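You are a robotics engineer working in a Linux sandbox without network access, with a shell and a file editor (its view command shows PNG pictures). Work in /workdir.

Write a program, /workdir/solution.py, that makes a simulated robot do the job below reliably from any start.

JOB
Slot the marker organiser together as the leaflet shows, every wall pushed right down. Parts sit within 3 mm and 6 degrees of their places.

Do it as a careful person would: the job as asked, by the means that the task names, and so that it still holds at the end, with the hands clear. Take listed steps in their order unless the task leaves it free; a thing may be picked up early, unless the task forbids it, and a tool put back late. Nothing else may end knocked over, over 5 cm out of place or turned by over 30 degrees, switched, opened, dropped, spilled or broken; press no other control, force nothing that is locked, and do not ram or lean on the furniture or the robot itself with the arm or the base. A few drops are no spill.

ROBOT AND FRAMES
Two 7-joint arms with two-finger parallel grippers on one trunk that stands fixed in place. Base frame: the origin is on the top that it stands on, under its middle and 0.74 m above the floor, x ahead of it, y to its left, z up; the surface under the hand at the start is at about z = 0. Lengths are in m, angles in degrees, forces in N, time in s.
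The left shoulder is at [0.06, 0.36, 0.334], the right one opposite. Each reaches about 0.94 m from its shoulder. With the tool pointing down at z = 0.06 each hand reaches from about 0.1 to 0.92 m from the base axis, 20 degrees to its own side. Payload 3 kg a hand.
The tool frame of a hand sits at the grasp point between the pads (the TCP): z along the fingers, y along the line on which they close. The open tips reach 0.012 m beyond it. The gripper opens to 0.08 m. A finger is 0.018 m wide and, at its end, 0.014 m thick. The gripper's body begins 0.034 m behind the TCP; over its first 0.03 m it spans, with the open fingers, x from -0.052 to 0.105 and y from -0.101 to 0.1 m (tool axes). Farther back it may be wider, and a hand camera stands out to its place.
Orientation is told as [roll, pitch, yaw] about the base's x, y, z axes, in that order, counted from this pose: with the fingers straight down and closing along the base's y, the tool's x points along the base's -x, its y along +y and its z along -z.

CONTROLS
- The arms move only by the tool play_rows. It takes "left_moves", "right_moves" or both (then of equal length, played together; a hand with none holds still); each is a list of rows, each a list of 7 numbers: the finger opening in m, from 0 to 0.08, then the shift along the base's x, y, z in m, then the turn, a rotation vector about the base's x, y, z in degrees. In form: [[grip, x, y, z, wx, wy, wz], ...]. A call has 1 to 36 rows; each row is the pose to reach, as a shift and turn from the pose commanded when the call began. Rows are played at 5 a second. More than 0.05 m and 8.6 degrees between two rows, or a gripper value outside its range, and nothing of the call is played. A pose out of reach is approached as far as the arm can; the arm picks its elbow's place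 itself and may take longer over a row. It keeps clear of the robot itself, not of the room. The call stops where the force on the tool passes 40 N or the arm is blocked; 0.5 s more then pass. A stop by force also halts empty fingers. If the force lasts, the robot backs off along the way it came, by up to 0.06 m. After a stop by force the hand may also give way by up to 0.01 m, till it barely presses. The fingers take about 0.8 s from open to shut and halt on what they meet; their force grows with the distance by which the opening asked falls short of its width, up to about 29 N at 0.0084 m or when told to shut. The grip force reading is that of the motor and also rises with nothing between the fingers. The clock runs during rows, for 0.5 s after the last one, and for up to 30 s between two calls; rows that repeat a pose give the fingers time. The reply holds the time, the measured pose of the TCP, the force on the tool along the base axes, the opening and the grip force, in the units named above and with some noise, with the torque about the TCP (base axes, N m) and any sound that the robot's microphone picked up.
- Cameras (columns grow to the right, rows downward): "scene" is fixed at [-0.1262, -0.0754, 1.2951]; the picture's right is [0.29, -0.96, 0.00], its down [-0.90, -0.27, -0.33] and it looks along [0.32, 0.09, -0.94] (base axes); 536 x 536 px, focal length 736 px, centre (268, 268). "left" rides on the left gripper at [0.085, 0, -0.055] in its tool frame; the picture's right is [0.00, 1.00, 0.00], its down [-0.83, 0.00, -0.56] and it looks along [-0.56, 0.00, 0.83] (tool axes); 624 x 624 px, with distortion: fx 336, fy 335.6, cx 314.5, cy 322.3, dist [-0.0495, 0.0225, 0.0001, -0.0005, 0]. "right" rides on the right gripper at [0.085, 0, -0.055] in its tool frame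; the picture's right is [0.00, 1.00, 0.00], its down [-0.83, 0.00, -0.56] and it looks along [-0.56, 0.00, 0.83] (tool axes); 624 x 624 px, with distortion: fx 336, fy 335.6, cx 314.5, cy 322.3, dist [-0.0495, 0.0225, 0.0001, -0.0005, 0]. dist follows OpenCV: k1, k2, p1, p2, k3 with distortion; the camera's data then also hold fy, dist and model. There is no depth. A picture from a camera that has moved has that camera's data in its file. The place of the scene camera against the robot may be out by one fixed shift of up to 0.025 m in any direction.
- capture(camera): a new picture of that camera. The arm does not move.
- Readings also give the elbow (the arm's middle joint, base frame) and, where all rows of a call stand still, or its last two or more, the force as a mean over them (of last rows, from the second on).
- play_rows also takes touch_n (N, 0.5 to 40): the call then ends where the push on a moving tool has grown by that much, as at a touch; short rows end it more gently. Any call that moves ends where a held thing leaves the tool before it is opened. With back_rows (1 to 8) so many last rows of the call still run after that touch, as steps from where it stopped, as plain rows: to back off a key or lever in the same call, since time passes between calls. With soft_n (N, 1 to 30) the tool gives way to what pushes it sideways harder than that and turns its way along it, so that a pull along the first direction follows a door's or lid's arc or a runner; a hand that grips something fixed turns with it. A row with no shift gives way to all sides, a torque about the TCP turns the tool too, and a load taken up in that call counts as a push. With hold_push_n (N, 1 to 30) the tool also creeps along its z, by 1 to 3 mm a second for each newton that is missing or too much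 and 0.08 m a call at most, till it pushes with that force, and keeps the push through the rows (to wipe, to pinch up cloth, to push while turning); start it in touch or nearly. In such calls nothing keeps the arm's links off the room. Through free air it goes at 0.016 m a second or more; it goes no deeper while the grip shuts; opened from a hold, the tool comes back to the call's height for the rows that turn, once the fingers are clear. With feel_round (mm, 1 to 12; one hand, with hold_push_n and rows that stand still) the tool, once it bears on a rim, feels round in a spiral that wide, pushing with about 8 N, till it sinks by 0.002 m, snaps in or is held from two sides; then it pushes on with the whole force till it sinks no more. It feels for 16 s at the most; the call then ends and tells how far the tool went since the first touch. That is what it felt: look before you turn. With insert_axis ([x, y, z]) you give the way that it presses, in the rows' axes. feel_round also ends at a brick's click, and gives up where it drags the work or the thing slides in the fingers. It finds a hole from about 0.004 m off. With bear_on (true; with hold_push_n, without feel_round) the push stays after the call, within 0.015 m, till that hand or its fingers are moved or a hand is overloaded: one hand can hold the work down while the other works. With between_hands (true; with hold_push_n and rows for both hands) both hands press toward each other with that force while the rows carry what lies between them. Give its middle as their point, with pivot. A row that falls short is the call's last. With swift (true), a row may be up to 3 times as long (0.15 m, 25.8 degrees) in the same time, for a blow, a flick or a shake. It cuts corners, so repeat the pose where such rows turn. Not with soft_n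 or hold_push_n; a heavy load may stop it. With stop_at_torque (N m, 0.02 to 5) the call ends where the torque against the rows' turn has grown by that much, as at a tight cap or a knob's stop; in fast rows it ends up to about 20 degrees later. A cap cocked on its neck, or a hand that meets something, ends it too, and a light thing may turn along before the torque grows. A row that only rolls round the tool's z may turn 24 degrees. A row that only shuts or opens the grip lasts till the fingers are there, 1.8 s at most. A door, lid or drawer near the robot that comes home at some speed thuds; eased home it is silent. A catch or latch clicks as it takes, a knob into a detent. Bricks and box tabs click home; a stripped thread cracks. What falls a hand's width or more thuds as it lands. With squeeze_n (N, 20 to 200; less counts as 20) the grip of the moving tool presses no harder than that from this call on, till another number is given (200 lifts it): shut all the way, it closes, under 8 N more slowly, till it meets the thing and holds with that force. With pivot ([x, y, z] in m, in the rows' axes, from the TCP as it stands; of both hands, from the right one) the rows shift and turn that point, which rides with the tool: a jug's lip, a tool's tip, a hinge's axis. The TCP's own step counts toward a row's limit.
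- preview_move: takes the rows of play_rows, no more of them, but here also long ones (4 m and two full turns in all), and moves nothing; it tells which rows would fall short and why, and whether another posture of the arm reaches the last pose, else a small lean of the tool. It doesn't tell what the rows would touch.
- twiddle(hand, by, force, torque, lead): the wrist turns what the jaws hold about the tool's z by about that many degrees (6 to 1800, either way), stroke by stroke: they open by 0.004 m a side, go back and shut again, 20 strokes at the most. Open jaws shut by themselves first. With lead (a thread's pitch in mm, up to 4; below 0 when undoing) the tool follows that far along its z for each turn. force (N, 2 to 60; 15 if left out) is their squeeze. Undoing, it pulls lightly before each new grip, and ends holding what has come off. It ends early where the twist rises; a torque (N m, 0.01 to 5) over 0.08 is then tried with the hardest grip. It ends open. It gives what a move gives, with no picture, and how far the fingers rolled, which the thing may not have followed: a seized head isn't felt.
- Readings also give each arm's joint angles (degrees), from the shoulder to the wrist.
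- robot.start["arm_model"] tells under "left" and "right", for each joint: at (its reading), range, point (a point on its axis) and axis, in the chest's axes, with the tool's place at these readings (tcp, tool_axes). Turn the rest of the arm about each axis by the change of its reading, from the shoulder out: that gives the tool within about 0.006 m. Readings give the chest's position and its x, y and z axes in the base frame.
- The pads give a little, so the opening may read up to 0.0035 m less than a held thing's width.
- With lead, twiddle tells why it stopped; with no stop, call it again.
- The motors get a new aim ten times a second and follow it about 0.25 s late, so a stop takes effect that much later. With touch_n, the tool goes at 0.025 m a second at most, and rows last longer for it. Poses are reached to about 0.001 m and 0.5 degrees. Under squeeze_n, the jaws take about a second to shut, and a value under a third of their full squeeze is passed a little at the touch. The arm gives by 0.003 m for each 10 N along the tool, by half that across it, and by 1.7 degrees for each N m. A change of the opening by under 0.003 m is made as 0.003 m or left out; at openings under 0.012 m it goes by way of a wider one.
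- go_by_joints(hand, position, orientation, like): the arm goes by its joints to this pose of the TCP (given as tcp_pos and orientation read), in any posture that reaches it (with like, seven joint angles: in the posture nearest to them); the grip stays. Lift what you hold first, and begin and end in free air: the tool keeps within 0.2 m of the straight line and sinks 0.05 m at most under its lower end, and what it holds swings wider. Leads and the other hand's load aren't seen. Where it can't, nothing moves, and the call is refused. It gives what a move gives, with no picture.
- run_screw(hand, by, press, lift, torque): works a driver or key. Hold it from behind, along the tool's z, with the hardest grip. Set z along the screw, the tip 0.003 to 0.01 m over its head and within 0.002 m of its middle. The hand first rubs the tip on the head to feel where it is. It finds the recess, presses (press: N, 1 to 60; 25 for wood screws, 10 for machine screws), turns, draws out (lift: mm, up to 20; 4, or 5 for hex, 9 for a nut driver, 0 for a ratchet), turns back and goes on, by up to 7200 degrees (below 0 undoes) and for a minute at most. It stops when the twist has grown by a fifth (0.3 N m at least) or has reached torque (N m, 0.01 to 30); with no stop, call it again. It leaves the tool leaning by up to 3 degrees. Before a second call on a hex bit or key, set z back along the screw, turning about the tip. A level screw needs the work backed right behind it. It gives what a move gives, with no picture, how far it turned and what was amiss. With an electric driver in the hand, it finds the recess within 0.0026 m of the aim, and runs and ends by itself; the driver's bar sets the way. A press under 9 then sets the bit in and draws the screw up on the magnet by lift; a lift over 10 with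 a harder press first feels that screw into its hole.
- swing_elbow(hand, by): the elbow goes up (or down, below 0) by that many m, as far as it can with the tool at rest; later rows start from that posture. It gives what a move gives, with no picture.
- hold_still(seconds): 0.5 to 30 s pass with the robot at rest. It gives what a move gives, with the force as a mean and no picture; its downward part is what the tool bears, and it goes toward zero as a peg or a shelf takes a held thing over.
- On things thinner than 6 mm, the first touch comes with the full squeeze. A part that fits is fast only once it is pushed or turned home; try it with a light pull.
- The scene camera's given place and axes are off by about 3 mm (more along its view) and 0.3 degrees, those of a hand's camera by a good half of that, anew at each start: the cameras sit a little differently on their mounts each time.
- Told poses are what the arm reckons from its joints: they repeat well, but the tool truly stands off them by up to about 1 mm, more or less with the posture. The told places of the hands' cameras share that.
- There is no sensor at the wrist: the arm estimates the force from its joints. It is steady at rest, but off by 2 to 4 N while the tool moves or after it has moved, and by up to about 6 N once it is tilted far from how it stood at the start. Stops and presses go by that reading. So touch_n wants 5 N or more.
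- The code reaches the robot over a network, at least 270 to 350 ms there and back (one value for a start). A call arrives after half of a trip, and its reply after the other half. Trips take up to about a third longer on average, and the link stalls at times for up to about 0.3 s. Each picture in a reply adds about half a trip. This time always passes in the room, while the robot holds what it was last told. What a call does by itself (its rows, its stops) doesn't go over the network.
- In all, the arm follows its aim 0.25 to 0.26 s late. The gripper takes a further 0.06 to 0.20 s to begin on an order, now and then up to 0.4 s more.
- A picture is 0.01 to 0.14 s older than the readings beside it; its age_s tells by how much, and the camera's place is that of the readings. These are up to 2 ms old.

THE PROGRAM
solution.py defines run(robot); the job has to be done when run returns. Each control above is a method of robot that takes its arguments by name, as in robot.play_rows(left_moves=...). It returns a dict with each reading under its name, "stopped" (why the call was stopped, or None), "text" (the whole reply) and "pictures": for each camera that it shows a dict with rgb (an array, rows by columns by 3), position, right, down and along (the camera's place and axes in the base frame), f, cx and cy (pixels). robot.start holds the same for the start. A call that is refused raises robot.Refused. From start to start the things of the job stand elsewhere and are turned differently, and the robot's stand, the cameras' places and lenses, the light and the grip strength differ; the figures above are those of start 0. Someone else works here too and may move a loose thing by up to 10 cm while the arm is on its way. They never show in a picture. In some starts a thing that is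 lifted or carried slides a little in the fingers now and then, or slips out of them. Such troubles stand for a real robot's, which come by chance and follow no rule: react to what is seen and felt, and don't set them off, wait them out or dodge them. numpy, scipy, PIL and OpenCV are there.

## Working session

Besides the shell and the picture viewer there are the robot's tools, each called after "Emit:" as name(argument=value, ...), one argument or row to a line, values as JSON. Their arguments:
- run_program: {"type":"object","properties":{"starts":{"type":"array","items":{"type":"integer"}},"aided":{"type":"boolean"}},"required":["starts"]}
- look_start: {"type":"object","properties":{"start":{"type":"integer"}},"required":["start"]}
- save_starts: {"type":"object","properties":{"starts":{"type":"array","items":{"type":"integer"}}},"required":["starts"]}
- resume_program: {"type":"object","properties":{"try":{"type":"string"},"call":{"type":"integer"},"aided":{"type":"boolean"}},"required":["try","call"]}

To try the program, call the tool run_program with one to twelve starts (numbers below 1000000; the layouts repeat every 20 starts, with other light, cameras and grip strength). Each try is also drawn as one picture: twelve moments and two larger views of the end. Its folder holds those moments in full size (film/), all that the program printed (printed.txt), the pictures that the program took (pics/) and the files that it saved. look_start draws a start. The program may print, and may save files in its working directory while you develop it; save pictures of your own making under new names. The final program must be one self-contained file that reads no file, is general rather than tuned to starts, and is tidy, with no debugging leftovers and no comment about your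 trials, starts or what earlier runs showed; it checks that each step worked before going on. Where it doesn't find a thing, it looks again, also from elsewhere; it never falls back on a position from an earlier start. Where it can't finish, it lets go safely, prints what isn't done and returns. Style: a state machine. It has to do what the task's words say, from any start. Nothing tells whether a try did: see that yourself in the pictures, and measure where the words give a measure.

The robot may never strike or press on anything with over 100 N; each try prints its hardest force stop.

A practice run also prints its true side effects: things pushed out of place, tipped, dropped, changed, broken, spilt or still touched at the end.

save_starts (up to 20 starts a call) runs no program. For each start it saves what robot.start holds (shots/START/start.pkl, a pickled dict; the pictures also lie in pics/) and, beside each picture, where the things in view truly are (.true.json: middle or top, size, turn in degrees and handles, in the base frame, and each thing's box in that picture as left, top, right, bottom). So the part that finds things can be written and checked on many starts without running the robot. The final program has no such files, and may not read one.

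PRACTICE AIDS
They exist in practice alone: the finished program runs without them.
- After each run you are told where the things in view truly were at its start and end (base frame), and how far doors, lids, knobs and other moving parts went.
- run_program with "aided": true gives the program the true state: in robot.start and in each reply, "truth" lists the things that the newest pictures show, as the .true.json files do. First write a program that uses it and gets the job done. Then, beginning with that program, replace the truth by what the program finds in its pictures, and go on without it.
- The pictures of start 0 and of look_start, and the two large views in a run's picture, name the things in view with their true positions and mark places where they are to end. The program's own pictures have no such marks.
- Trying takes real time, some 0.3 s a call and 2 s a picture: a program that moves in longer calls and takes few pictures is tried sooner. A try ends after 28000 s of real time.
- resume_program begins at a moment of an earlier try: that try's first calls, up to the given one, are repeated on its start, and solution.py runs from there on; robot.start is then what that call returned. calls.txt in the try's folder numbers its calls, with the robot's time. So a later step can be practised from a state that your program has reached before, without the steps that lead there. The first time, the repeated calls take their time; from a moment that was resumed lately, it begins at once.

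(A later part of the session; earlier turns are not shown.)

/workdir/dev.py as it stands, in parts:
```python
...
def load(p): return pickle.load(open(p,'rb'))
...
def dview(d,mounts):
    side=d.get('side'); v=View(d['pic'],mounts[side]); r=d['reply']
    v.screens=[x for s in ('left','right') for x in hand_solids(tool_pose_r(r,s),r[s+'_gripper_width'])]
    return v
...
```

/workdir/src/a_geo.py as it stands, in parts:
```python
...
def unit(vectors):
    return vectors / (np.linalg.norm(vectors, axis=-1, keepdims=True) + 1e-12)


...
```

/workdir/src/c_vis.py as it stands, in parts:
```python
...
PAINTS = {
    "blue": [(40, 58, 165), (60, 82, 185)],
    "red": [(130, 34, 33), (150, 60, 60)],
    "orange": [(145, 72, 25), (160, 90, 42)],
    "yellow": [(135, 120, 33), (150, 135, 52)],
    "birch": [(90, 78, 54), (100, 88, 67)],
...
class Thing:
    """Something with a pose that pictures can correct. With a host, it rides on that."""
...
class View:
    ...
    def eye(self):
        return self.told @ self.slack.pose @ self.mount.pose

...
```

View /workdir/my/c.png

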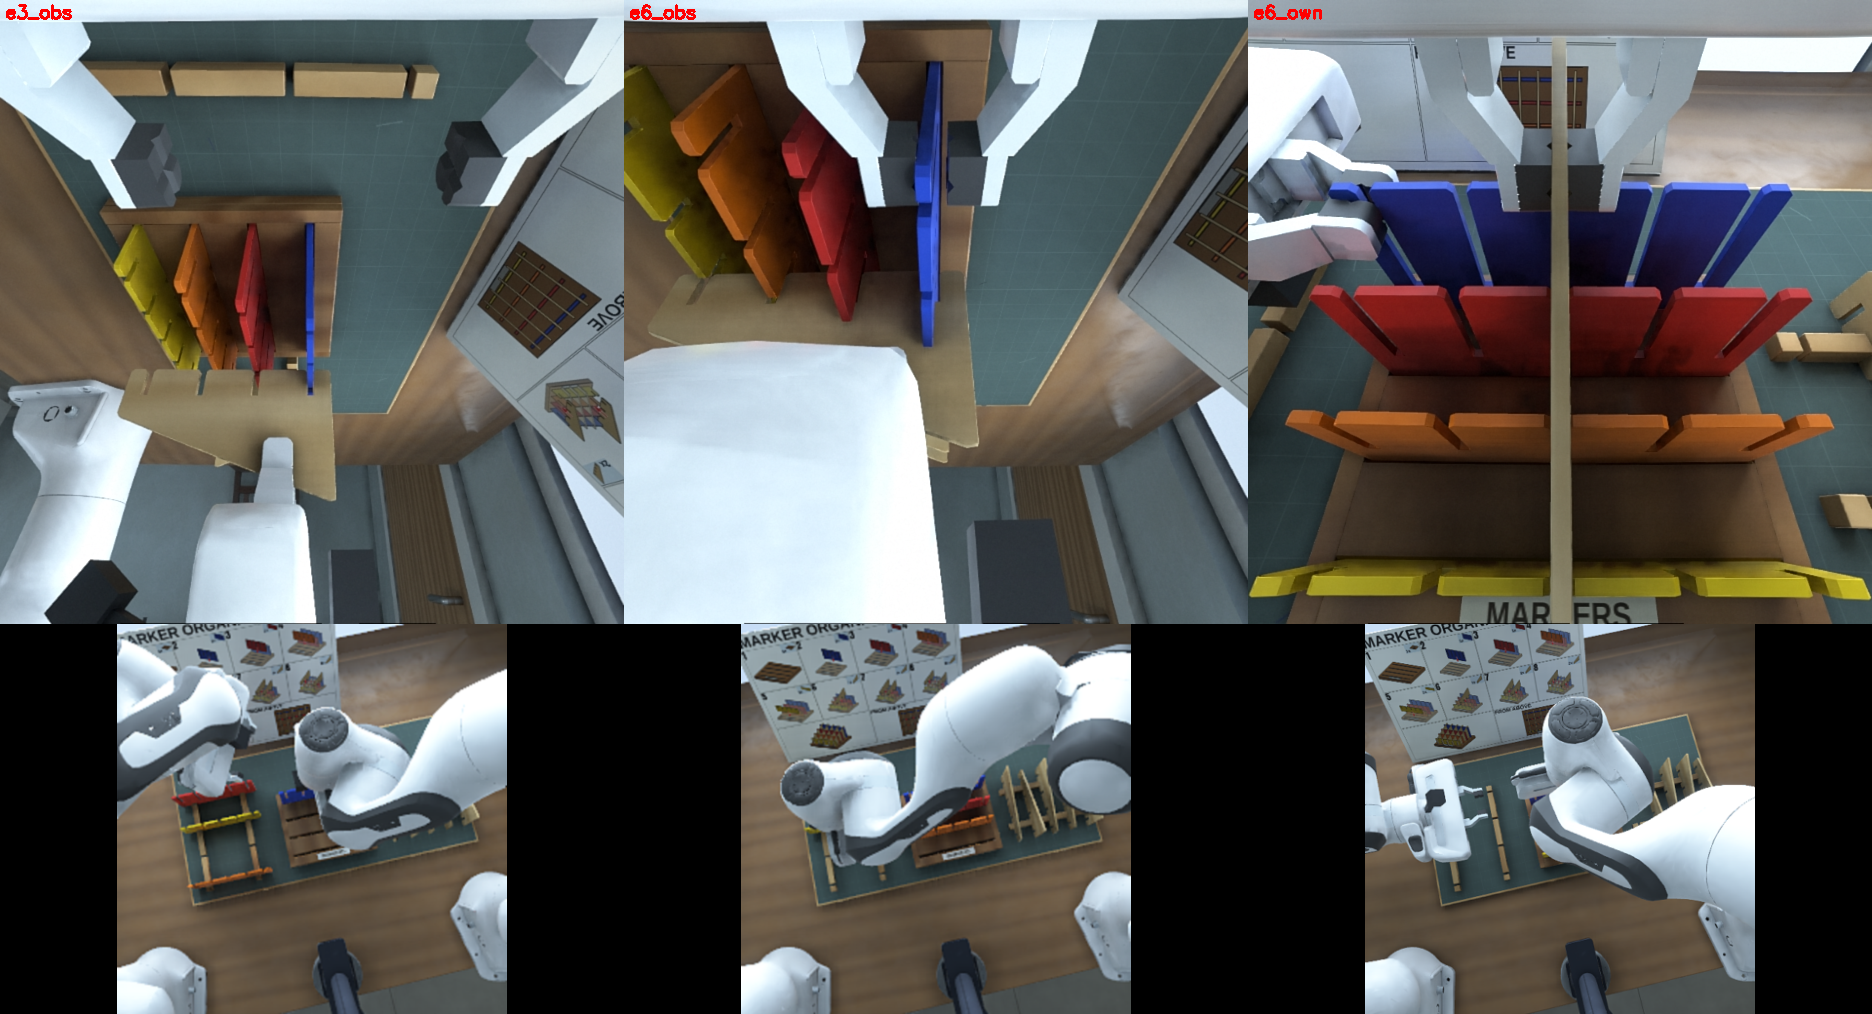

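```bash
cd /workdir; cat > my/lab.py <<'EOF'
from dev import *
COL={'blue':(255,60,0),'red':(0,0,255),'orange':(0,140,255),'yellow':(0,255,255),'birch':(200,0,200),'walnut':(30,60,100),'mat':(0,110,0),'white':(255,255,255)}
def lab(v):
    hue=unit(v.rgb+1); m=np.stack([2-2*(hue@unit(np.array(s,np.float32)).T).max(-1) for s in PAINTS.values()],-1)
    im=np.array([COL[k] for k in PAINTS],np.uint8)[m.argmin(-1)]; im[m.min(-1)>0.12**2]=0
    return im
mounts={s:Thing('m',np.eye(4)) for s in('left','right')}
rows=[]
for f in sys.argv[1:]:
    v=dview(load(f'runs/{f}.pkl'),mounts)
    rows.append(np.vstack([np.rot90(v.picture['rgb'][:,:,::-1],2),np.rot90(lab(v),2)]))
im=np.hstack(rows); cv2.imwrite('my/c.png',cv2.resize(im,None,fx=.75,fy=.75,interpolation=cv2.INTER_AREA))
EOF
ls runs/013_start7/*.pkl; python -m my.lab 017_start1/top 018_start3/top 013_start7/right_cal3 017_start1/right_cal1 2>&1 | tail -3
```

```text
runs/013_start7/blue_down.pkl
runs/013_start7/blue_hover.pkl
runs/013_start7/blue_obs.pkl
runs/013_start7/blue_obs2.pkl
runs/013_start7/blue_obs3.pkl
runs/013_start7/blue_rack.pkl
runs/013_start7/left_cal0.pkl
runs/013_start7/left_cal1.pkl
runs/013_start7/left_cal2.pkl
runs/013_start7/left_cal3.pkl
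runs/013_start7/left_top.pkl
runs/013_start7/lost.pkl
runs/013_start7/red_rack.pkl
runs/013_start7/right_cal0.pkl
runs/013_start7/right_cal1.pkl
runs/013_start7/right_cal2.pkl
runs/013_start7/right_cal3.pkl
runs/013_start7/right_top.pkl
```

View /workdir/my/c.png

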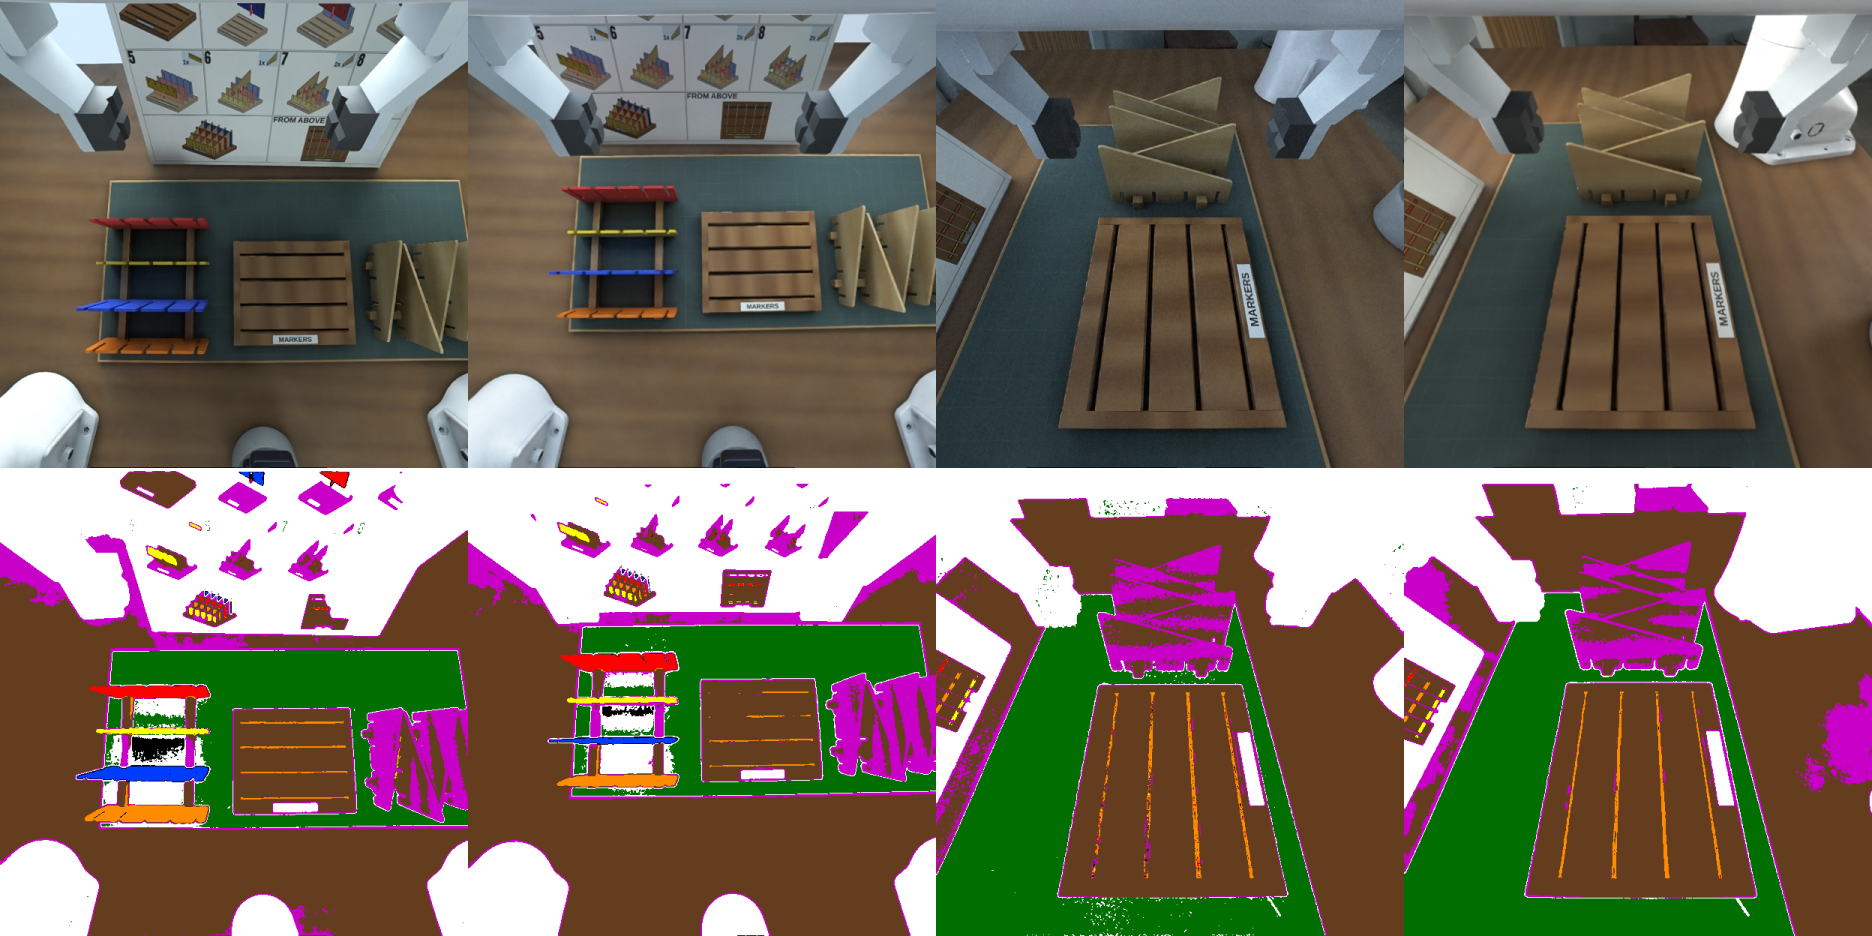

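```bash
cd /workdir; ls; wc -l src/*.py *.py; cat src/a_geo.py src/b_kit.py
```

```text
aid1.py
aid2.py
aid3.py
aid4.py
aided1.py
aided2.py
aidlib.py
ckpt.py
dev.py
exp1.py
lib0.py
lib1.py
my
pics
runs
shots
solution.py
src
start0
tools.py
   132 src/a_geo.py
    49 src/b_kit.py
   222 src/c_vis.py
   152 src/d_arm.py
    77 src/e_world.py
    52 aid1.py
    21 aid2.py
    99 aid3.py
   124 aid4.py
    81 aided1.py
   100 aided2.py
    13 aidlib.py
    27 ckpt.py
    34 dev.py
    28 exp1.py
    41 lib0.py
    46 lib1.py
   824 solution.py
    31 tools.py
  2153 total
import cv2
import numpy as np
from scipy.spatial.transform import Rotation

MM = 0.001
DEG = np.pi / 180
X, Y, Z = np.eye(3)
RNG = np.random.default_rng(0)


def frame(position=(0, 0, 0), roll=0.0, pitch=0.0, yaw=0.0):
    """A 4 x 4 pose from a position and turns about x, y and z in degrees."""
    pose = np.eye(4)
    pose[:3, :3] = Rotation.from_euler("xyz", [roll, pitch, yaw], degrees=True).as_matrix()
    pose[:3, 3] = position
    return pose


def nudge(step):
    """A 4 x 4 pose from a shift and a rotation vector in radians."""
    pose = np.eye(4)
    pose[:3, :3] = Rotation.from_rotvec(step[3:]).as_matrix()
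    pose[:3, 3] = step[:3]
    return pose


def between(first, second):
    """The shift and rotation vector from one pose to another, in the first one's axes."""
    pose = inv(first) @ second
    return np.r_[pose[:3, 3], Rotation.from_matrix(pose[:3, :3]).as_rotvec()]


def inv(pose):
    out = np.eye(4)
    out[:3, :3] = pose[:3, :3].T
    out[:3, 3] = -pose[:3, :3].T @ pose[:3, 3]
    return out


def carry(pose, points):
    return np.asarray(points) @ pose[:3, :3].T + pose[:3, 3]


def unit(vectors):
    return vectors / (np.linalg.norm(vectors, axis=-1, keepdims=True) + 1e-12)


def spread(shift_mm, turn_deg):
    """Standard deviations of a pose: three shifts and three turns."""
    return np.r_[np.ones(3) * shift_mm * MM, np.ones(3) * turn_deg * DEG]


class Prism:
    """A solid whose outline (anticlockwise, in mm) lies in its x-z plane and is drawn out along y."""

    CELL = 0.25 * MM
    RIM = 12 * MM

    def __init__(self, outline, y_from, y_to):
        self.outline = np.array(outline, float) * MM
        (x0, z0), (x1, z1) = self.outline.min(0), self.outline.max(0)
        self.low, self.high = np.array([x0, y_from * MM, z0]), np.array([x1, y_to * MM, z1])
        self.field = None
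        if len(outline) > 4:
            size = np.ceil(((self.high - self.low)[[2, 0]] + 2 * self.RIM) / self.CELL).astype(int)
            solid = np.zeros(size, np.uint8)
            corners = (self.outline - [x0, z0] + self.RIM) / self.CELL
            cv2.fillPoly(solid, [np.round(corners * 16).astype(np.int32)], 1, shift=4)
            self.field = self.CELL * (cv2.distanceTransform(1 - solid, cv2.DIST_L2, 5)
                                      - cv2.distanceTransform(solid, cv2.DIST_L2, 5) + 1.0 * solid)
        self.edges = self.edge_points()

    @classmethod
    def box(cls, xs, ys, zs):
        return cls([(xs[0], zs[0]), (xs[1], zs[0]), (xs[1], zs[1]), (xs[0], zs[1])], *ys)

    def distance(self, points):
        """Roughly how far points are from the solid; below zero inside it."""
        gaps = np.maximum(self.low - points, points - self.high)
        far = np.linalg.norm(np.maximum(gaps, 0), axis=-1) + np.minimum(gaps.max(-1), 0)
        if self.field is None:
            return far
        cell = np.round((points - self.low + self.RIM) / self.CELL).astype(int)
        flat = self.field[np.clip(cell[..., 2], 0, self.field.shape[0] - 1),
                          np.clip(cell[..., 0], 0, self.field.shape[1] - 1)]
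        return np.maximum(far, np.where(flat > 0, np.hypot(flat, np.maximum(gaps[..., 1], 0)), flat))

    def blocks(self, points, eye, margin):
        """Which of the points the solid, grown by a margin, hides from the eye."""
        rays = eye - points
        rays = np.where(np.abs(rays) < 1e-9, 1e-9, rays)
        a, b = (self.low - margin - points) / rays, (self.high + margin - points) / rays
        enter, leave = np.maximum(np.minimum(a, b).max(1), 0), np.minimum(np.maximum(a, b).min(1), 1)
        hit = enter < leave
        if self.field is not None and hit.any():
            share = enter[hit, None] + (leave - enter)[hit, None] * np.linspace(0.03, 0.97, 12)
            probes = points[hit, None] + share[..., None] * rays[hit, None]
            hit[hit] = (self.distance(probes) < margin).any(1)
        return hit

    def skin(self, pitch):
        """Points all over the bounding box's faces."""
        axes = [np.linspace(a, b, max(2, int(np.ceil((b - a) / pitch)) + 1)) for a, b in zip(self.low, self.high)]
        points = np.stack(np.meshgrid(*axes), -1).reshape(-1, 3)
        return points[((points == self.low) | (points == self.high)).any(1)]

    def inside(self, pitch, margin=0.0):
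        """Points on the mid-plane, at least a margin within the outline."""
        xs, zs = (np.arange(self.low[i] + pitch / 2, self.high[i], pitch) for i in (0, 2))
        points = np.stack(np.meshgrid(xs, [(self.low[1] + self.high[1]) / 2], zs), -1).reshape(-1, 3)
        return points[self.distance(points) < -margin]

    def edge_points(self, pitch=3 * MM):
        """Rows of point, tangent and the two faces' normals, spread along every convex edge."""
        rows = []

        def add(start, end, first, second):
            length = np.linalg.norm(end - start)
            count = max(1, int(length / pitch))
            if length > 3.5 * MM:
                for share in (np.arange(count) + 1) / (count + 1):
                    rows.append([start + share * (end - start), (end - start) / length, first, second])

        corners = np.insert(self.outline, 1, 0, axis=1)
        sides = unit(np.roll(corners, -1, 0) - corners)
        normals = np.cross(Y, sides)
        for i, corner in enumerate(corners):
            for y, face in ((self.low[1], -Y), (self.high[1], Y)):
                add(corner + y * Y, corners[(i + 1) % len(corners)] + y * Y, normals[i], face)
            if normals[i - 1] @ sides[i] < 0:
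                add(corner + self.low[1] * Y, corner + self.high[1] * Y, normals[i - 1], normals[i])
        return np.array(rows)


# ---------------------------------------------------------------- the kit, in mm

GROOVES = {"blue": 60, "red": 20, "orange": -20, "yellow": -60}
HEIGHTS = {"blue": 91, "red": 77, "orange": 63, "yellow": 49}
SLOTS = (0, 36, -36, 72, -72)
BASE_HEIGHT, GROOVE_DEPTH, MAT, RAIL_HEIGHT = 20, 8, 9, 14


def slot(middle, edge, end):
    """The corners of a slot with a chamfered mouth, cut from one edge of an outline."""
    way = np.sign(end - edge)
    side = [(4.4, edge), (2.4, edge + 2 * way), (2.4, end)]
    return [(middle - way * x, z) for x, z in side] + [(middle + way * x, z) for x, z in side[::-1]]


def long_wall(height):
    top = [corner for x in sorted(SLOTS, reverse=True) for corner in slot(x, height, 29)]
    return Prism([(-84, 0.2), (84, 0.2), (85, 1), (85, height - 1.5), (83.5, height), *top,
                  (-83.5, height), (-85, height - 1.5), (-85, 1)], -2, 2)


def cross_wall():
    """Its tall end is at +x."""
    foot = [corner for x in sorted(GROOVES.values()) for corner in slot(x, 0.2, 21)]
    return Prism([(-73.5, 0.2), *foot, (73.5, 0.2), (75, 1.5), (75, 87), (71, 87),
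                  (-73, 37.8), (-75, 35.7), (-75, 1.5)], -2, 2)


def base_plate():
    """Its label is at -x, and its grooves run along y."""
    return Prism.box((-82, 82), (-96.2, 96.2), (0, BASE_HEIGHT - 0.4))


def label_sheet():
    return Prism.box((-79.6, -66.4), (-35.1, 35.1), (BASE_HEIGHT, BASE_HEIGHT + 0.3))


def finger_solids():
    """Boxes round the finger on the +y side of a shut hand, in its tool frame."""
    return [Prism.box((-9, 9), (0, 14), (-8, 12)), Prism.box((-10, 10), (3, 21), (-16, -8)),
            Prism.box((-11, 11), (7, 27), (-25, -16)), Prism.box((-12, 12), (8, 32), (-34, -25))]


def body_solids():
    """Boxes round a hand's body, connector, camera and wrist, in its tool frame."""
    return [Prism.box((-30, 30), (-101, 101), (-110, -34)), Prism.box((-53, -30), (-40, 40), (-80, -35)),
            Prism.box((30, 106), (-20, 20), (-90, -42)), Prism.box((-55, 55), (-55, 55), (-290, -105))]
```

```bash
cd /workdir; cat src/c_vis.py
```

```text
# ---------------------------------------------------------------- seeing

PAINTS = {
    "blue": [(40, 58, 165), (60, 82, 185)],
    "red": [(130, 34, 33), (150, 60, 60)],
    "orange": [(145, 72, 25), (160, 90, 42)],
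    "yellow": [(135, 120, 33), (150, 135, 52)],
    "birch": [(90, 78, 54), (100, 88, 67)],
    "walnut": [(94, 68, 44), (100, 76, 54)],
    "mat": [(43, 52, 49)],
    "white": [(100, 101, 100), (92, 100, 108)],
}


def balanced(rgb):
    """The picture without its colour cast, judged first by the hand's body and then by the mat."""
    rgb = cv2.GaussianBlur(rgb.astype(np.float32), (0, 0), 0.6)
    body = np.median(rgb[-24:-4, 100:-100].reshape(-1, 3), 0)
    rgb *= np.clip(body[1] / body * [0.98, 1, 1.03], 0.75, 1.3).astype(np.float32)
    pixels = cv2.blur(rgb, (5, 5))[:-200:4, ::4].reshape(-1, 3)
    mat = pixels[(np.linalg.norm(unit(pixels) - unit(np.array(PAINTS["mat"][0])), axis=1) < 0.07)
                 & (pixels[:, 1] > 30) & (pixels[:, 1] < 110)]
    if len(mat) > 400:
        gain = PAINTS["mat"][0] / np.median(mat / mat[:, 1:2], 0)
        rgb *= (gain / gain[1]).astype(np.float32)
    return rgb


def likeness(rgb, paint):
    """From 0 to 1: how well colours pass for a paint, compared with the other paints."""
    hue = unit(rgb + 1)
    misses = {name: 2 - 2 * (hue @ unit(np.array(shades, np.float32)).T).max(-1) for name, shades in PAINTS.items()}
    return np.exp((np.min(list(misses.values()), 0) - misses[paint]) / (2 * 0.05 ** 2))


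class Thing:
    """Something with a pose that pictures can correct. With a host, it rides on that."""

    def __init__(self, name, pose, shape=None, paint=None, host=None):
        self.name, self.local, self.shape, self.paint, self.host = name, pose, shape, paint, host
        self.doubt = None

    @property
    def pose(self):
        return self.local if self.host is None else self.host.pose @ self.local

    def put(self, pose, host=None):
        self.host, self.local = host, pose if host is None else inv(host.pose) @ pose


class View:
    """One picture of a hand camera."""

    def __init__(self, picture, mount):
        self.picture, self.mount = picture, mount
        self.told = np.eye(4)
        self.told[:3] = np.transpose([picture[key] for key in ("right", "down", "along", "position")])
        u, _, vt = np.linalg.svd(self.told[:3, :3])
        self.told[:3, :3] = u @ vt
        self.slack = Thing("slack", np.eye(4))
        self.rgb = balanced(picture["rgb"])
        self.screens = []

    @property
    def eye(self):
        return self.told @ self.slack.pose @ self.mount.pose

    def project(self, points):
        """Pixel positions of points; those that are not in the picture are flagged."""
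        local = carry(inv(self.eye), points)
        depth = np.maximum(local[..., 2], 1e-3)
        x, y = local[..., 0] / depth, local[..., 1] / depth
        r2 = np.minimum(x * x + y * y, 4)
        k1, k2, p1, p2, k3 = self.picture.get("dist", np.zeros(5))
        radial = 1 + r2 * (k1 + r2 * (k2 + r2 * k3))
        u = self.picture["cx"] + self.picture["f"] * (x * radial + 2 * p1 * x * y + p2 * (r2 + 2 * x * x))
        v = self.picture["cy"] + self.picture.get("fy", self.picture["f"]) * (
            y * radial + p1 * (r2 + 2 * y * y) + 2 * p2 * x * y)
        rows, columns = self.rgb.shape[:2]
        return np.stack([u, v], -1), (depth > 0.01) & (u > 3) & (u < columns - 4) & (v > 3) & (v < rows - 4)

    def hidden(self, points, things):
        """Which points are hidden by the hands or by the given things."""
        eye = self.eye[:3, 3]
        lifted = points + 1.0 * MM * unit(eye - points)
        hidden = np.zeros(len(points), bool)
        solids = [(pose, shape, 1.5 * MM) for pose, shape in self.screens]
        for pose, shape, margin in solids + [(thing.pose, thing.shape, -0.1 * MM) for thing in things]:
            back = inv(pose)
            if shape.distance(carry(back, eye)) > 3 * MM:
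                hidden |= shape.blocks(carry(back, lifted), carry(back, eye), margin)
        return hidden


def lookup(image, pixels):
    flat = pixels.reshape(len(pixels), -1, 2).astype(np.float32)
    values = cv2.remap(image, flat, None, cv2.INTER_LINEAR, borderMode=cv2.BORDER_REPLICATE)
    return values.reshape(pixels.shape[:-1] + image.shape[2:])


class Outline:
    """The visible edge points of a thing in a view, each with the picture's edges near it."""

    def __init__(self, thing, view, scene, reach):
        self.thing, self.view, self.reach = thing, view, reach
        edges, turn = thing.shape.edges, thing.pose[:3, :3]
        points, eye = carry(thing.pose, edges[:, 0]), view.eye
        facing = np.einsum("nkj,nj->nk", edges[:, 2:] @ turn.T, unit(eye[:3, 3] - points))
        keep = view.project(points)[1] & (facing.max(1) > 0) & (facing.min(1) <= 0)
        keep[keep] = ~view.hidden(points[keep], scene)
        self.count = int(keep.sum())
        if not self.count:
            return
        edges, points = edges[keep], points[keep]
        self.points = points
        self.pixels = view.project(points)[0]
        slopes = np.stack([view.project(points + 1e-5 * axis)[0] - self.pixels for axis in (X, Y, Z)], -1) / 1e-5
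        along = np.einsum("nij,nj->ni", slopes, edges[:, 1] @ turn.T)
        tangent = unit(along)
        self.normal = tangent[:, ::-1] * [1, -1]
        gain = np.einsum("ni,nij->nj", self.normal, slopes)
        outward = np.sign((gain * ((edges[:, 2] + edges[:, 3]) @ turn.T)).sum(1) + 1e-12)[:, None]
        self.normal, self.gain = self.normal * outward, gain * outward
        self.trust = np.clip(np.linalg.norm(along, axis=1) * 3 * MM / 3.0, 0, 1)
        self.find_edges(tangent, reach)

    def find_edges(self, tangent, reach):
        steps = np.arange(-reach - 3, reach + 3.1, 0.5)
        line = self.pixels[:, None] + steps[:, None] * self.normal[:, None]
        profile = np.mean([lookup(self.view.rgb, line + k * tangent[:, None]) for k in (-1.5, 0, 1.5)], 0)
        slope = (profile[:, 6:-2] - profile[:, 2:-6]) / 2
        inner, outer = profile[:, :-8], profile[:, 8:]
        own = unit(np.array(PAINTS[self.thing.paint][0]))
        shade = slope @ own
        strength = np.sqrt(np.maximum((slope ** 2).sum(-1) - 0.85 * shade ** 2, 0))
        before, here, after = strength[:, :-2], strength[:, 1:-1], strength[:, 2:]
        inside, outside = likeness(inner, self.thing.paint), likeness(outer, self.thing.paint)
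        weight = (here > before) * (here >= after) * here ** 2 / (here ** 2 + 1.5 ** 2)
        weight *= (inside * (1 - 0.7 * outside))[:, 1:-1]
        place = steps[5:-5] + 0.25 * (before - after) / np.minimum(before - 2 * here + after, -1e-6)
        best = np.argsort(-weight, 1)[:, :3 + reach // 6]
        self.offsets = np.take_along_axis(place, best, 1)
        self.weights = np.take_along_axis(weight, best, 1)

    def table(self, shifts, blur):
        """Like match, for many sets of shifts at once, without the distances."""
        grid = np.arange(-self.reach - 6, self.reach + 6.1, 0.5)
        fits = (self.weights[:, None] * np.exp(-0.5 * ((self.offsets[:, None] - grid[:, None]) / blur) ** 2)).max(-1)
        return fits[np.arange(self.count), np.clip(np.round((shifts - grid[0]) * 2), 0, len(grid) - 1).astype(int)]

    def match(self, shifts, blur):
        """For shifts along the normals: how well each point meets an edge, and how far off that is."""
        misses = self.offsets - shifts[..., None]
        fits = self.weights * np.exp(-0.5 * (misses / blur) ** 2)
        best = fits.argmax(-1)[..., None]
        return np.take_along_axis(fits, best, -1)[..., 0], np.take_along_axis(misses, best, -1)[..., 0]

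    def slopes(self, variable):
        """How the points shift along their normals with a step of a pose, or None if they do not."""
        if variable in (self.thing, self.thing.host):
            pose, sign = variable.pose, 1
        elif variable in (self.view.mount, self.view.slack):
            pose, sign = self.view.eye, -1
        else:
            return None
        gain = sign * self.gain @ pose[:3, :3]
        return np.c_[gain, np.cross(carry(inv(pose), self.points), gain)]


def outlines(things, views, scene, reach):
    found = [Outline(thing, view, scene, reach) for thing in things for view in views]
    return [outline for outline in found if outline.count]


def search(variable, lines, sigma, pivot=(0, 0, 0)):
    """Shift a pose to where the outlines meet most edges, by sampling steps of shrinking size."""
    basis = np.eye(6)
    basis[3:, :3] = np.cross(pivot, np.eye(3))
    basis *= sigma[:, None]
    slopes = [basis @ line.slopes(variable).T for line in lines]
    best = np.zeros((1, 6))
    for size, count, blur in ((1, 2500, 2.5), (0.25, 1200, 1.5), (0.08, 600, 1.0)):
        steps = best[np.arange(count) % len(best)] + RNG.normal(size=(count, 6)) * size
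        steps[:len(best)] = best
        score = -0.5 * (steps ** 2).sum(1)
        for line, slope in zip(lines, slopes):
            score += line.table(steps @ slope, blur) @ line.trust
        best = steps[np.argsort(-score)[:12]]
    variable.local = variable.local @ nudge(best[0] @ basis)


def refine(things, views, scene, priors, reaches=(4, 3)):
    """Least squares on the matched edges. Priors map each free pose to its mean and standard deviations."""
    free = list(priors)
    stiffness = np.concatenate([priors[variable][1] ** -2.0 for variable in free])
    for reach in reaches:
        lines = outlines(things, views, scene, reach)
        slopes = [np.hstack([np.zeros((line.count, 6)) if line.slopes(v) is None else line.slopes(v) for v in free])
                  for line in lines]
        drift = np.concatenate([between(priors[variable][0], variable.local) for variable in free])
        step = np.zeros(len(drift))
        for blur in reach * np.array([0.6, 0.45, 0.3, 0.25, 0.25]):
            normal, pull = np.diag(stiffness), -stiffness * (drift + step)
            for line, slope in zip(lines, slopes):
                weight, miss = line.match(slope @ step, blur)
                weighted = slope.T * weight * line.trust
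                normal, pull = normal + weighted @ slope, pull + weighted @ miss
            step += np.linalg.solve(normal, pull)
        for i, variable in enumerate(free):
            variable.local = variable.local @ nudge(step[6 * i:6 * i + 6])
    doubt = np.sqrt(np.diag(np.linalg.inv(normal)))
    for i, variable in enumerate(free):
        variable.doubt = doubt[6 * i:6 * i + 6]


def support(thing, views, scene):
    """The share of a thing's visible edge points that lie on edges of the pictures, and their number."""
    lines = outlines([thing], views, scene, 3)
    total = sum(line.trust.sum() for line in lines)
    return sum(line.match(np.zeros(line.count), 1.2)[0] @ line.trust for line in lines) / (total + 1e-6), total
```

```bash
cd /workdir; cat src/d_arm.py src/e_world.py
```

```text
# ---------------------------------------------------------------- moving

DOWN = np.diag([-1.0, 1, -1, 1])
CAMERA = np.array([0.085, 0, -0.055])


def wrapped(angle):
    return (angle + 180) % 360 - 180


def tool_pose(position, yaw, lean=(0, 0)):
    """A tool pose from its yaw and from its lean, a rotation vector about x and y in degrees."""
    return nudge(np.r_[position, np.array(lean) * DEG, 0]) @ frame(yaw=yaw) @ DOWN


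def shortest_turn(start, end):
    axis = np.cross(start, end)
    return unit(axis) * np.arctan2(np.linalg.norm(axis), start @ end)


def coordinates(pose):
    """Position, lean and yaw of a tool pose."""
    lean = shortest_turn(-Z, pose[:3, 2])
    upright = nudge(np.r_[0, 0, 0, -lean]) @ pose @ DOWN
    return np.r_[pose[:3, 3], lean[:2] / DEG, np.arctan2(upright[1, 0], upright[0, 0]) / DEG]


def shifted(pose, shift):
    return frame(shift) @ pose


def viewpoint(target, azimuth, elevation, distance, yaw, aside=18):
    """The tool pose whose camera sees a target from a given side, clear of the fingers."""
    outward = frame(pitch=-elevation, yaw=azimuth)[:3, 0]
    pose = tool_pose((0, 0, 0), yaw)
    gaze = pose[:3, :3] @ [-np.sin(aside * DEG), 0, np.cos(aside * DEG)]
    pose = nudge(np.r_[0, 0, 0, shortest_turn(gaze, -outward)]) @ pose
    return shifted(pose, target + distance * outward - pose[:3, :3] @ CAMERA)


FINGER, BODY = finger_solids(), body_solids()
FINGER_SKIN = np.vstack([solid.skin(3.5 * MM) for solid in FINGER])
BODY_SKIN = np.vstack([solid.skin(pitch * MM) for solid, pitch in zip(BODY, (7, 9, 9, 20))])


def finger_poses(opening):
    return [frame((0, opening / 2, 0)), frame((0, -opening / 2, 0), yaw=180)]


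def hand_solids(pose, opening):
    return [(pose, solid) for solid in BODY] + [(pose @ side, solid) for side in finger_poses(opening)
                                                for solid in FINGER]


def hand_points(opening):
    return np.vstack([BODY_SKIN] + [carry(side, FINGER_SKIN) for side in finger_poses(opening)])


class Hand:
    """One arm with its gripper and camera."""

    def __init__(self, rig, side):
        self.rig, self.side = rig, side
        model = rig.robot.start["arm_model"][side]
        self.shoulder = np.array(model["point"][0][:2])
        self.outward = np.sign(self.shoulder[1])
        self.other = None
        self.wrist_range = model["range"][-1]
        self.wrist_sense = np.sign(np.dot(model["axis"][-1], -np.array(model["tool_axes"][2])))
        self.mount = Thing("mount", np.eye(4))
        self.grip = min(self.opening, 0.08)

    def reading(self, name):
        return self.rig.readings[f"{self.side}_{name}"]

    @property
    def pose(self):
        return frame(self.reading("tcp_pos"), *self.reading("orientation")) @ DOWN

    @property
    def opening(self):
        return self.reading("gripper_width")

    def bearing(self, point):
        return np.arctan2(*(point[:2] - self.shoulder)[::-1]) / DEG

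    def route(self, poses):
        """Coordinates from here through the poses, with each yaw on the side that the wrist can turn to."""
        stops = [coordinates(self.pose)]
        for pose in poses:
            stop = coordinates(pose)
            swing = wrapped(self.bearing(stop) - self.bearing(stops[0]))
            yaws = stops[-1][5] + wrapped(stop[5] - stops[-1][5]) + np.array([0, -360, 360])
            wrist = self.reading("joint angles")[-1] + self.wrist_sense * (yaws - stops[0][5] - swing)
            stop[5] = yaws[np.argmin(np.maximum(np.abs(wrist - np.mean(self.wrist_range)), 160))]
            stops.append(stop)
        return stops

    def path(self, poses, step=0.04, turn=8.0):
        """Tool poses at most one step apart, from here through the poses."""
        stops, path = self.route(poses), []
        for start, end in zip(stops, stops[1:]):
            change = end - start
            angle = np.linalg.norm(change[3:5]) + abs(change[5])
            count = max(1, int(np.ceil(max(np.linalg.norm(change[:3]) / step, angle / turn))))
            path += [start + change * (k + 1) / count for k in range(count)]
        return [tool_pose(stop[:3], stop[5], stop[3:5]) for stop in path]

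    def rows(self, origin, path):
        turns = Rotation.from_matrix([pose[:3, :3] @ origin[:3, :3].T for pose in path]).as_rotvec(degrees=True)
        return {f"{self.side}_moves": [[float(self.grip), *map(float, pose[:3, 3] - origin[:3, 3]), *map(float, turn)]
                                       for pose, turn in zip(path, turns)]}

    def play(self, path, **options):
        """Play a path that starts at the measured pose. Gives the reason if it was stopped."""
        origin = self.pose
        for i in range(0, len(path), 36):
            self.rig.readings = self.rig.robot.play_rows(**self.rows(origin, path[i:i + 36]), **options)
            origin = path[i:i + 36][-1]
            if self.rig.readings["stopped"] or not self.near(origin, 0.02, 8):
                break
        return self.rig.readings["stopped"]

    def near(self, pose, distance=3 * MM, angle=2):
        miss = between(self.pose, pose)
        return np.linalg.norm(miss[:3]) < distance and np.linalg.norm(miss[3:]) < angle * DEG

    def go(self, *poses, step=0.04, **options):
        """Move through the poses. True if the hand arrived."""
        return not self.play(self.path(poses, step), **options) and self.near(poses[-1])

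        self.grip = opening
        self.play([self.pose])

    def reaches(self, *poses):
        preview = self.rig.robot.preview_move(**self.rows(self.pose, self.path(poses, 0.25, 45)))
        return "every row is in reach" in preview["text"]

    def look(self):
        view = View(self.rig.robot.capture(camera=self.side)["pictures"][self.side], self.mount)
        view.screens = [solid for hand in self.rig.hands for solid in hand_solids(hand.pose, hand.opening)]
        return view


class Rig:
    def __init__(self, robot):
        self.robot, self.readings = robot, robot.start
        self.hands = self.left, self.right = Hand(self, "left"), Hand(self, "right")
        self.left.other, self.right.other = self.right, self.left


# ---------------------------------------------------------------- the bench and what stands on it

class Wall(Thing):
    """A wall of the kit. Its seat is where it belongs, in the base's frame."""

    def __init__(self, name, shape, paint, seat=None):
        super().__init__(name, None, shape, paint)
        self.seat = seat
        self.is_cross = paint == "birch"
        self.points = np.vstack([shape.edges[:, 0], shape.inside(4 * MM)])

    def height(self, x):
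        """The height of the top edge at a place along the wall, slots aside."""
        if not self.is_cross:
            return self.shape.high[2]
        return np.interp(x, [-73 * MM, 71 * MM], [37.8 * MM, 87 * MM])


class Bench:
    """What is known about the board, the base and the walls."""

    def __init__(self):
        self.base = Thing("base", None, base_plate(), "walnut")
        self.label = Thing("label", np.eye(4), label_sheet(), "white", self.base)
        floor = (BASE_HEIGHT - GROOVE_DEPTH) * MM
        self.long_walls = [Wall(name, long_wall(HEIGHTS[name]), name, frame((x * MM, 0, floor), yaw=90))
                           for name, x in GROOVES.items()]
        shape = cross_wall()
        self.cross_walls = [Wall("cross wall", shape, "birch") for _ in SLOTS]
        self.board = self.leaflet = None
        self.rails = []

    @property
    def walls(self):
        return [wall for wall in self.long_walls + self.cross_walls if wall.local is not None]

    @property
    def built(self):
        return [self.base] + [wall for wall in self.walls if wall.host is self.base]

    @property
    def things(self):
        return ([] if self.base.local is None else [self.base]) + self.walls + self.rails

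    def set_board(self, pose, depth, width):
        """The leaflet leans back behind the board; that whole strip is kept clear."""
        self.board = Thing("board", pose, Prism.box((-depth / 2, depth / 2), (-width / 2, width / 2), (-20, MAT)), "mat")
        self.leaflet = Thing("leaflet", pose @ frame((depth / 2 * MM, 0, 0)),
                             Prism([(15, 0), (240, 0), (240, 270), (200, 272), (158, 270)], -450, 450))

    def add_rack(self, walls, gauge):
        """Two rails run square under a row of walls."""
        pose = walls[0].pose
        feet = carry(inv(pose), [wall.pose[:3, 3] for wall in walls]) / MM
        span = (feet[:, 1].min() - 15, feet[:, 1].max() + 15)
        for x in np.median(feet[:, 0]) + np.array([-gauge, gauge]):
            self.rails.append(Thing("rail", pose, Prism.box((x - 6, x + 6), span, (0, RAIL_HEIGHT)), "birch"))

    def solids(self, *without):
        return [(thing.pose, thing.shape) for thing in self.things + [self.board, self.leaflet]
                if thing is not None and thing not in without]


def clearance(points, solids, enough=0.03):
    """The least distance from points to the table top or any solid, up to a limit."""
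    least = min(enough, points[:, 2].min())
    low, high = points.min(0), points.max(0)
    for pose, shape in solids:
        middle = carry(pose, (shape.low + shape.high) / 2)
        reach = np.abs(pose[:3, :3]) @ (shape.high - shape.low) / 2 + enough
        if (middle + reach > low).all() and (middle - reach < high).all():
            close = points[(np.abs(points - middle) < reach).all(1)]
            if len(close):
                least = min(least, shape.distance(carry(inv(pose), close)).min())
    return least
```

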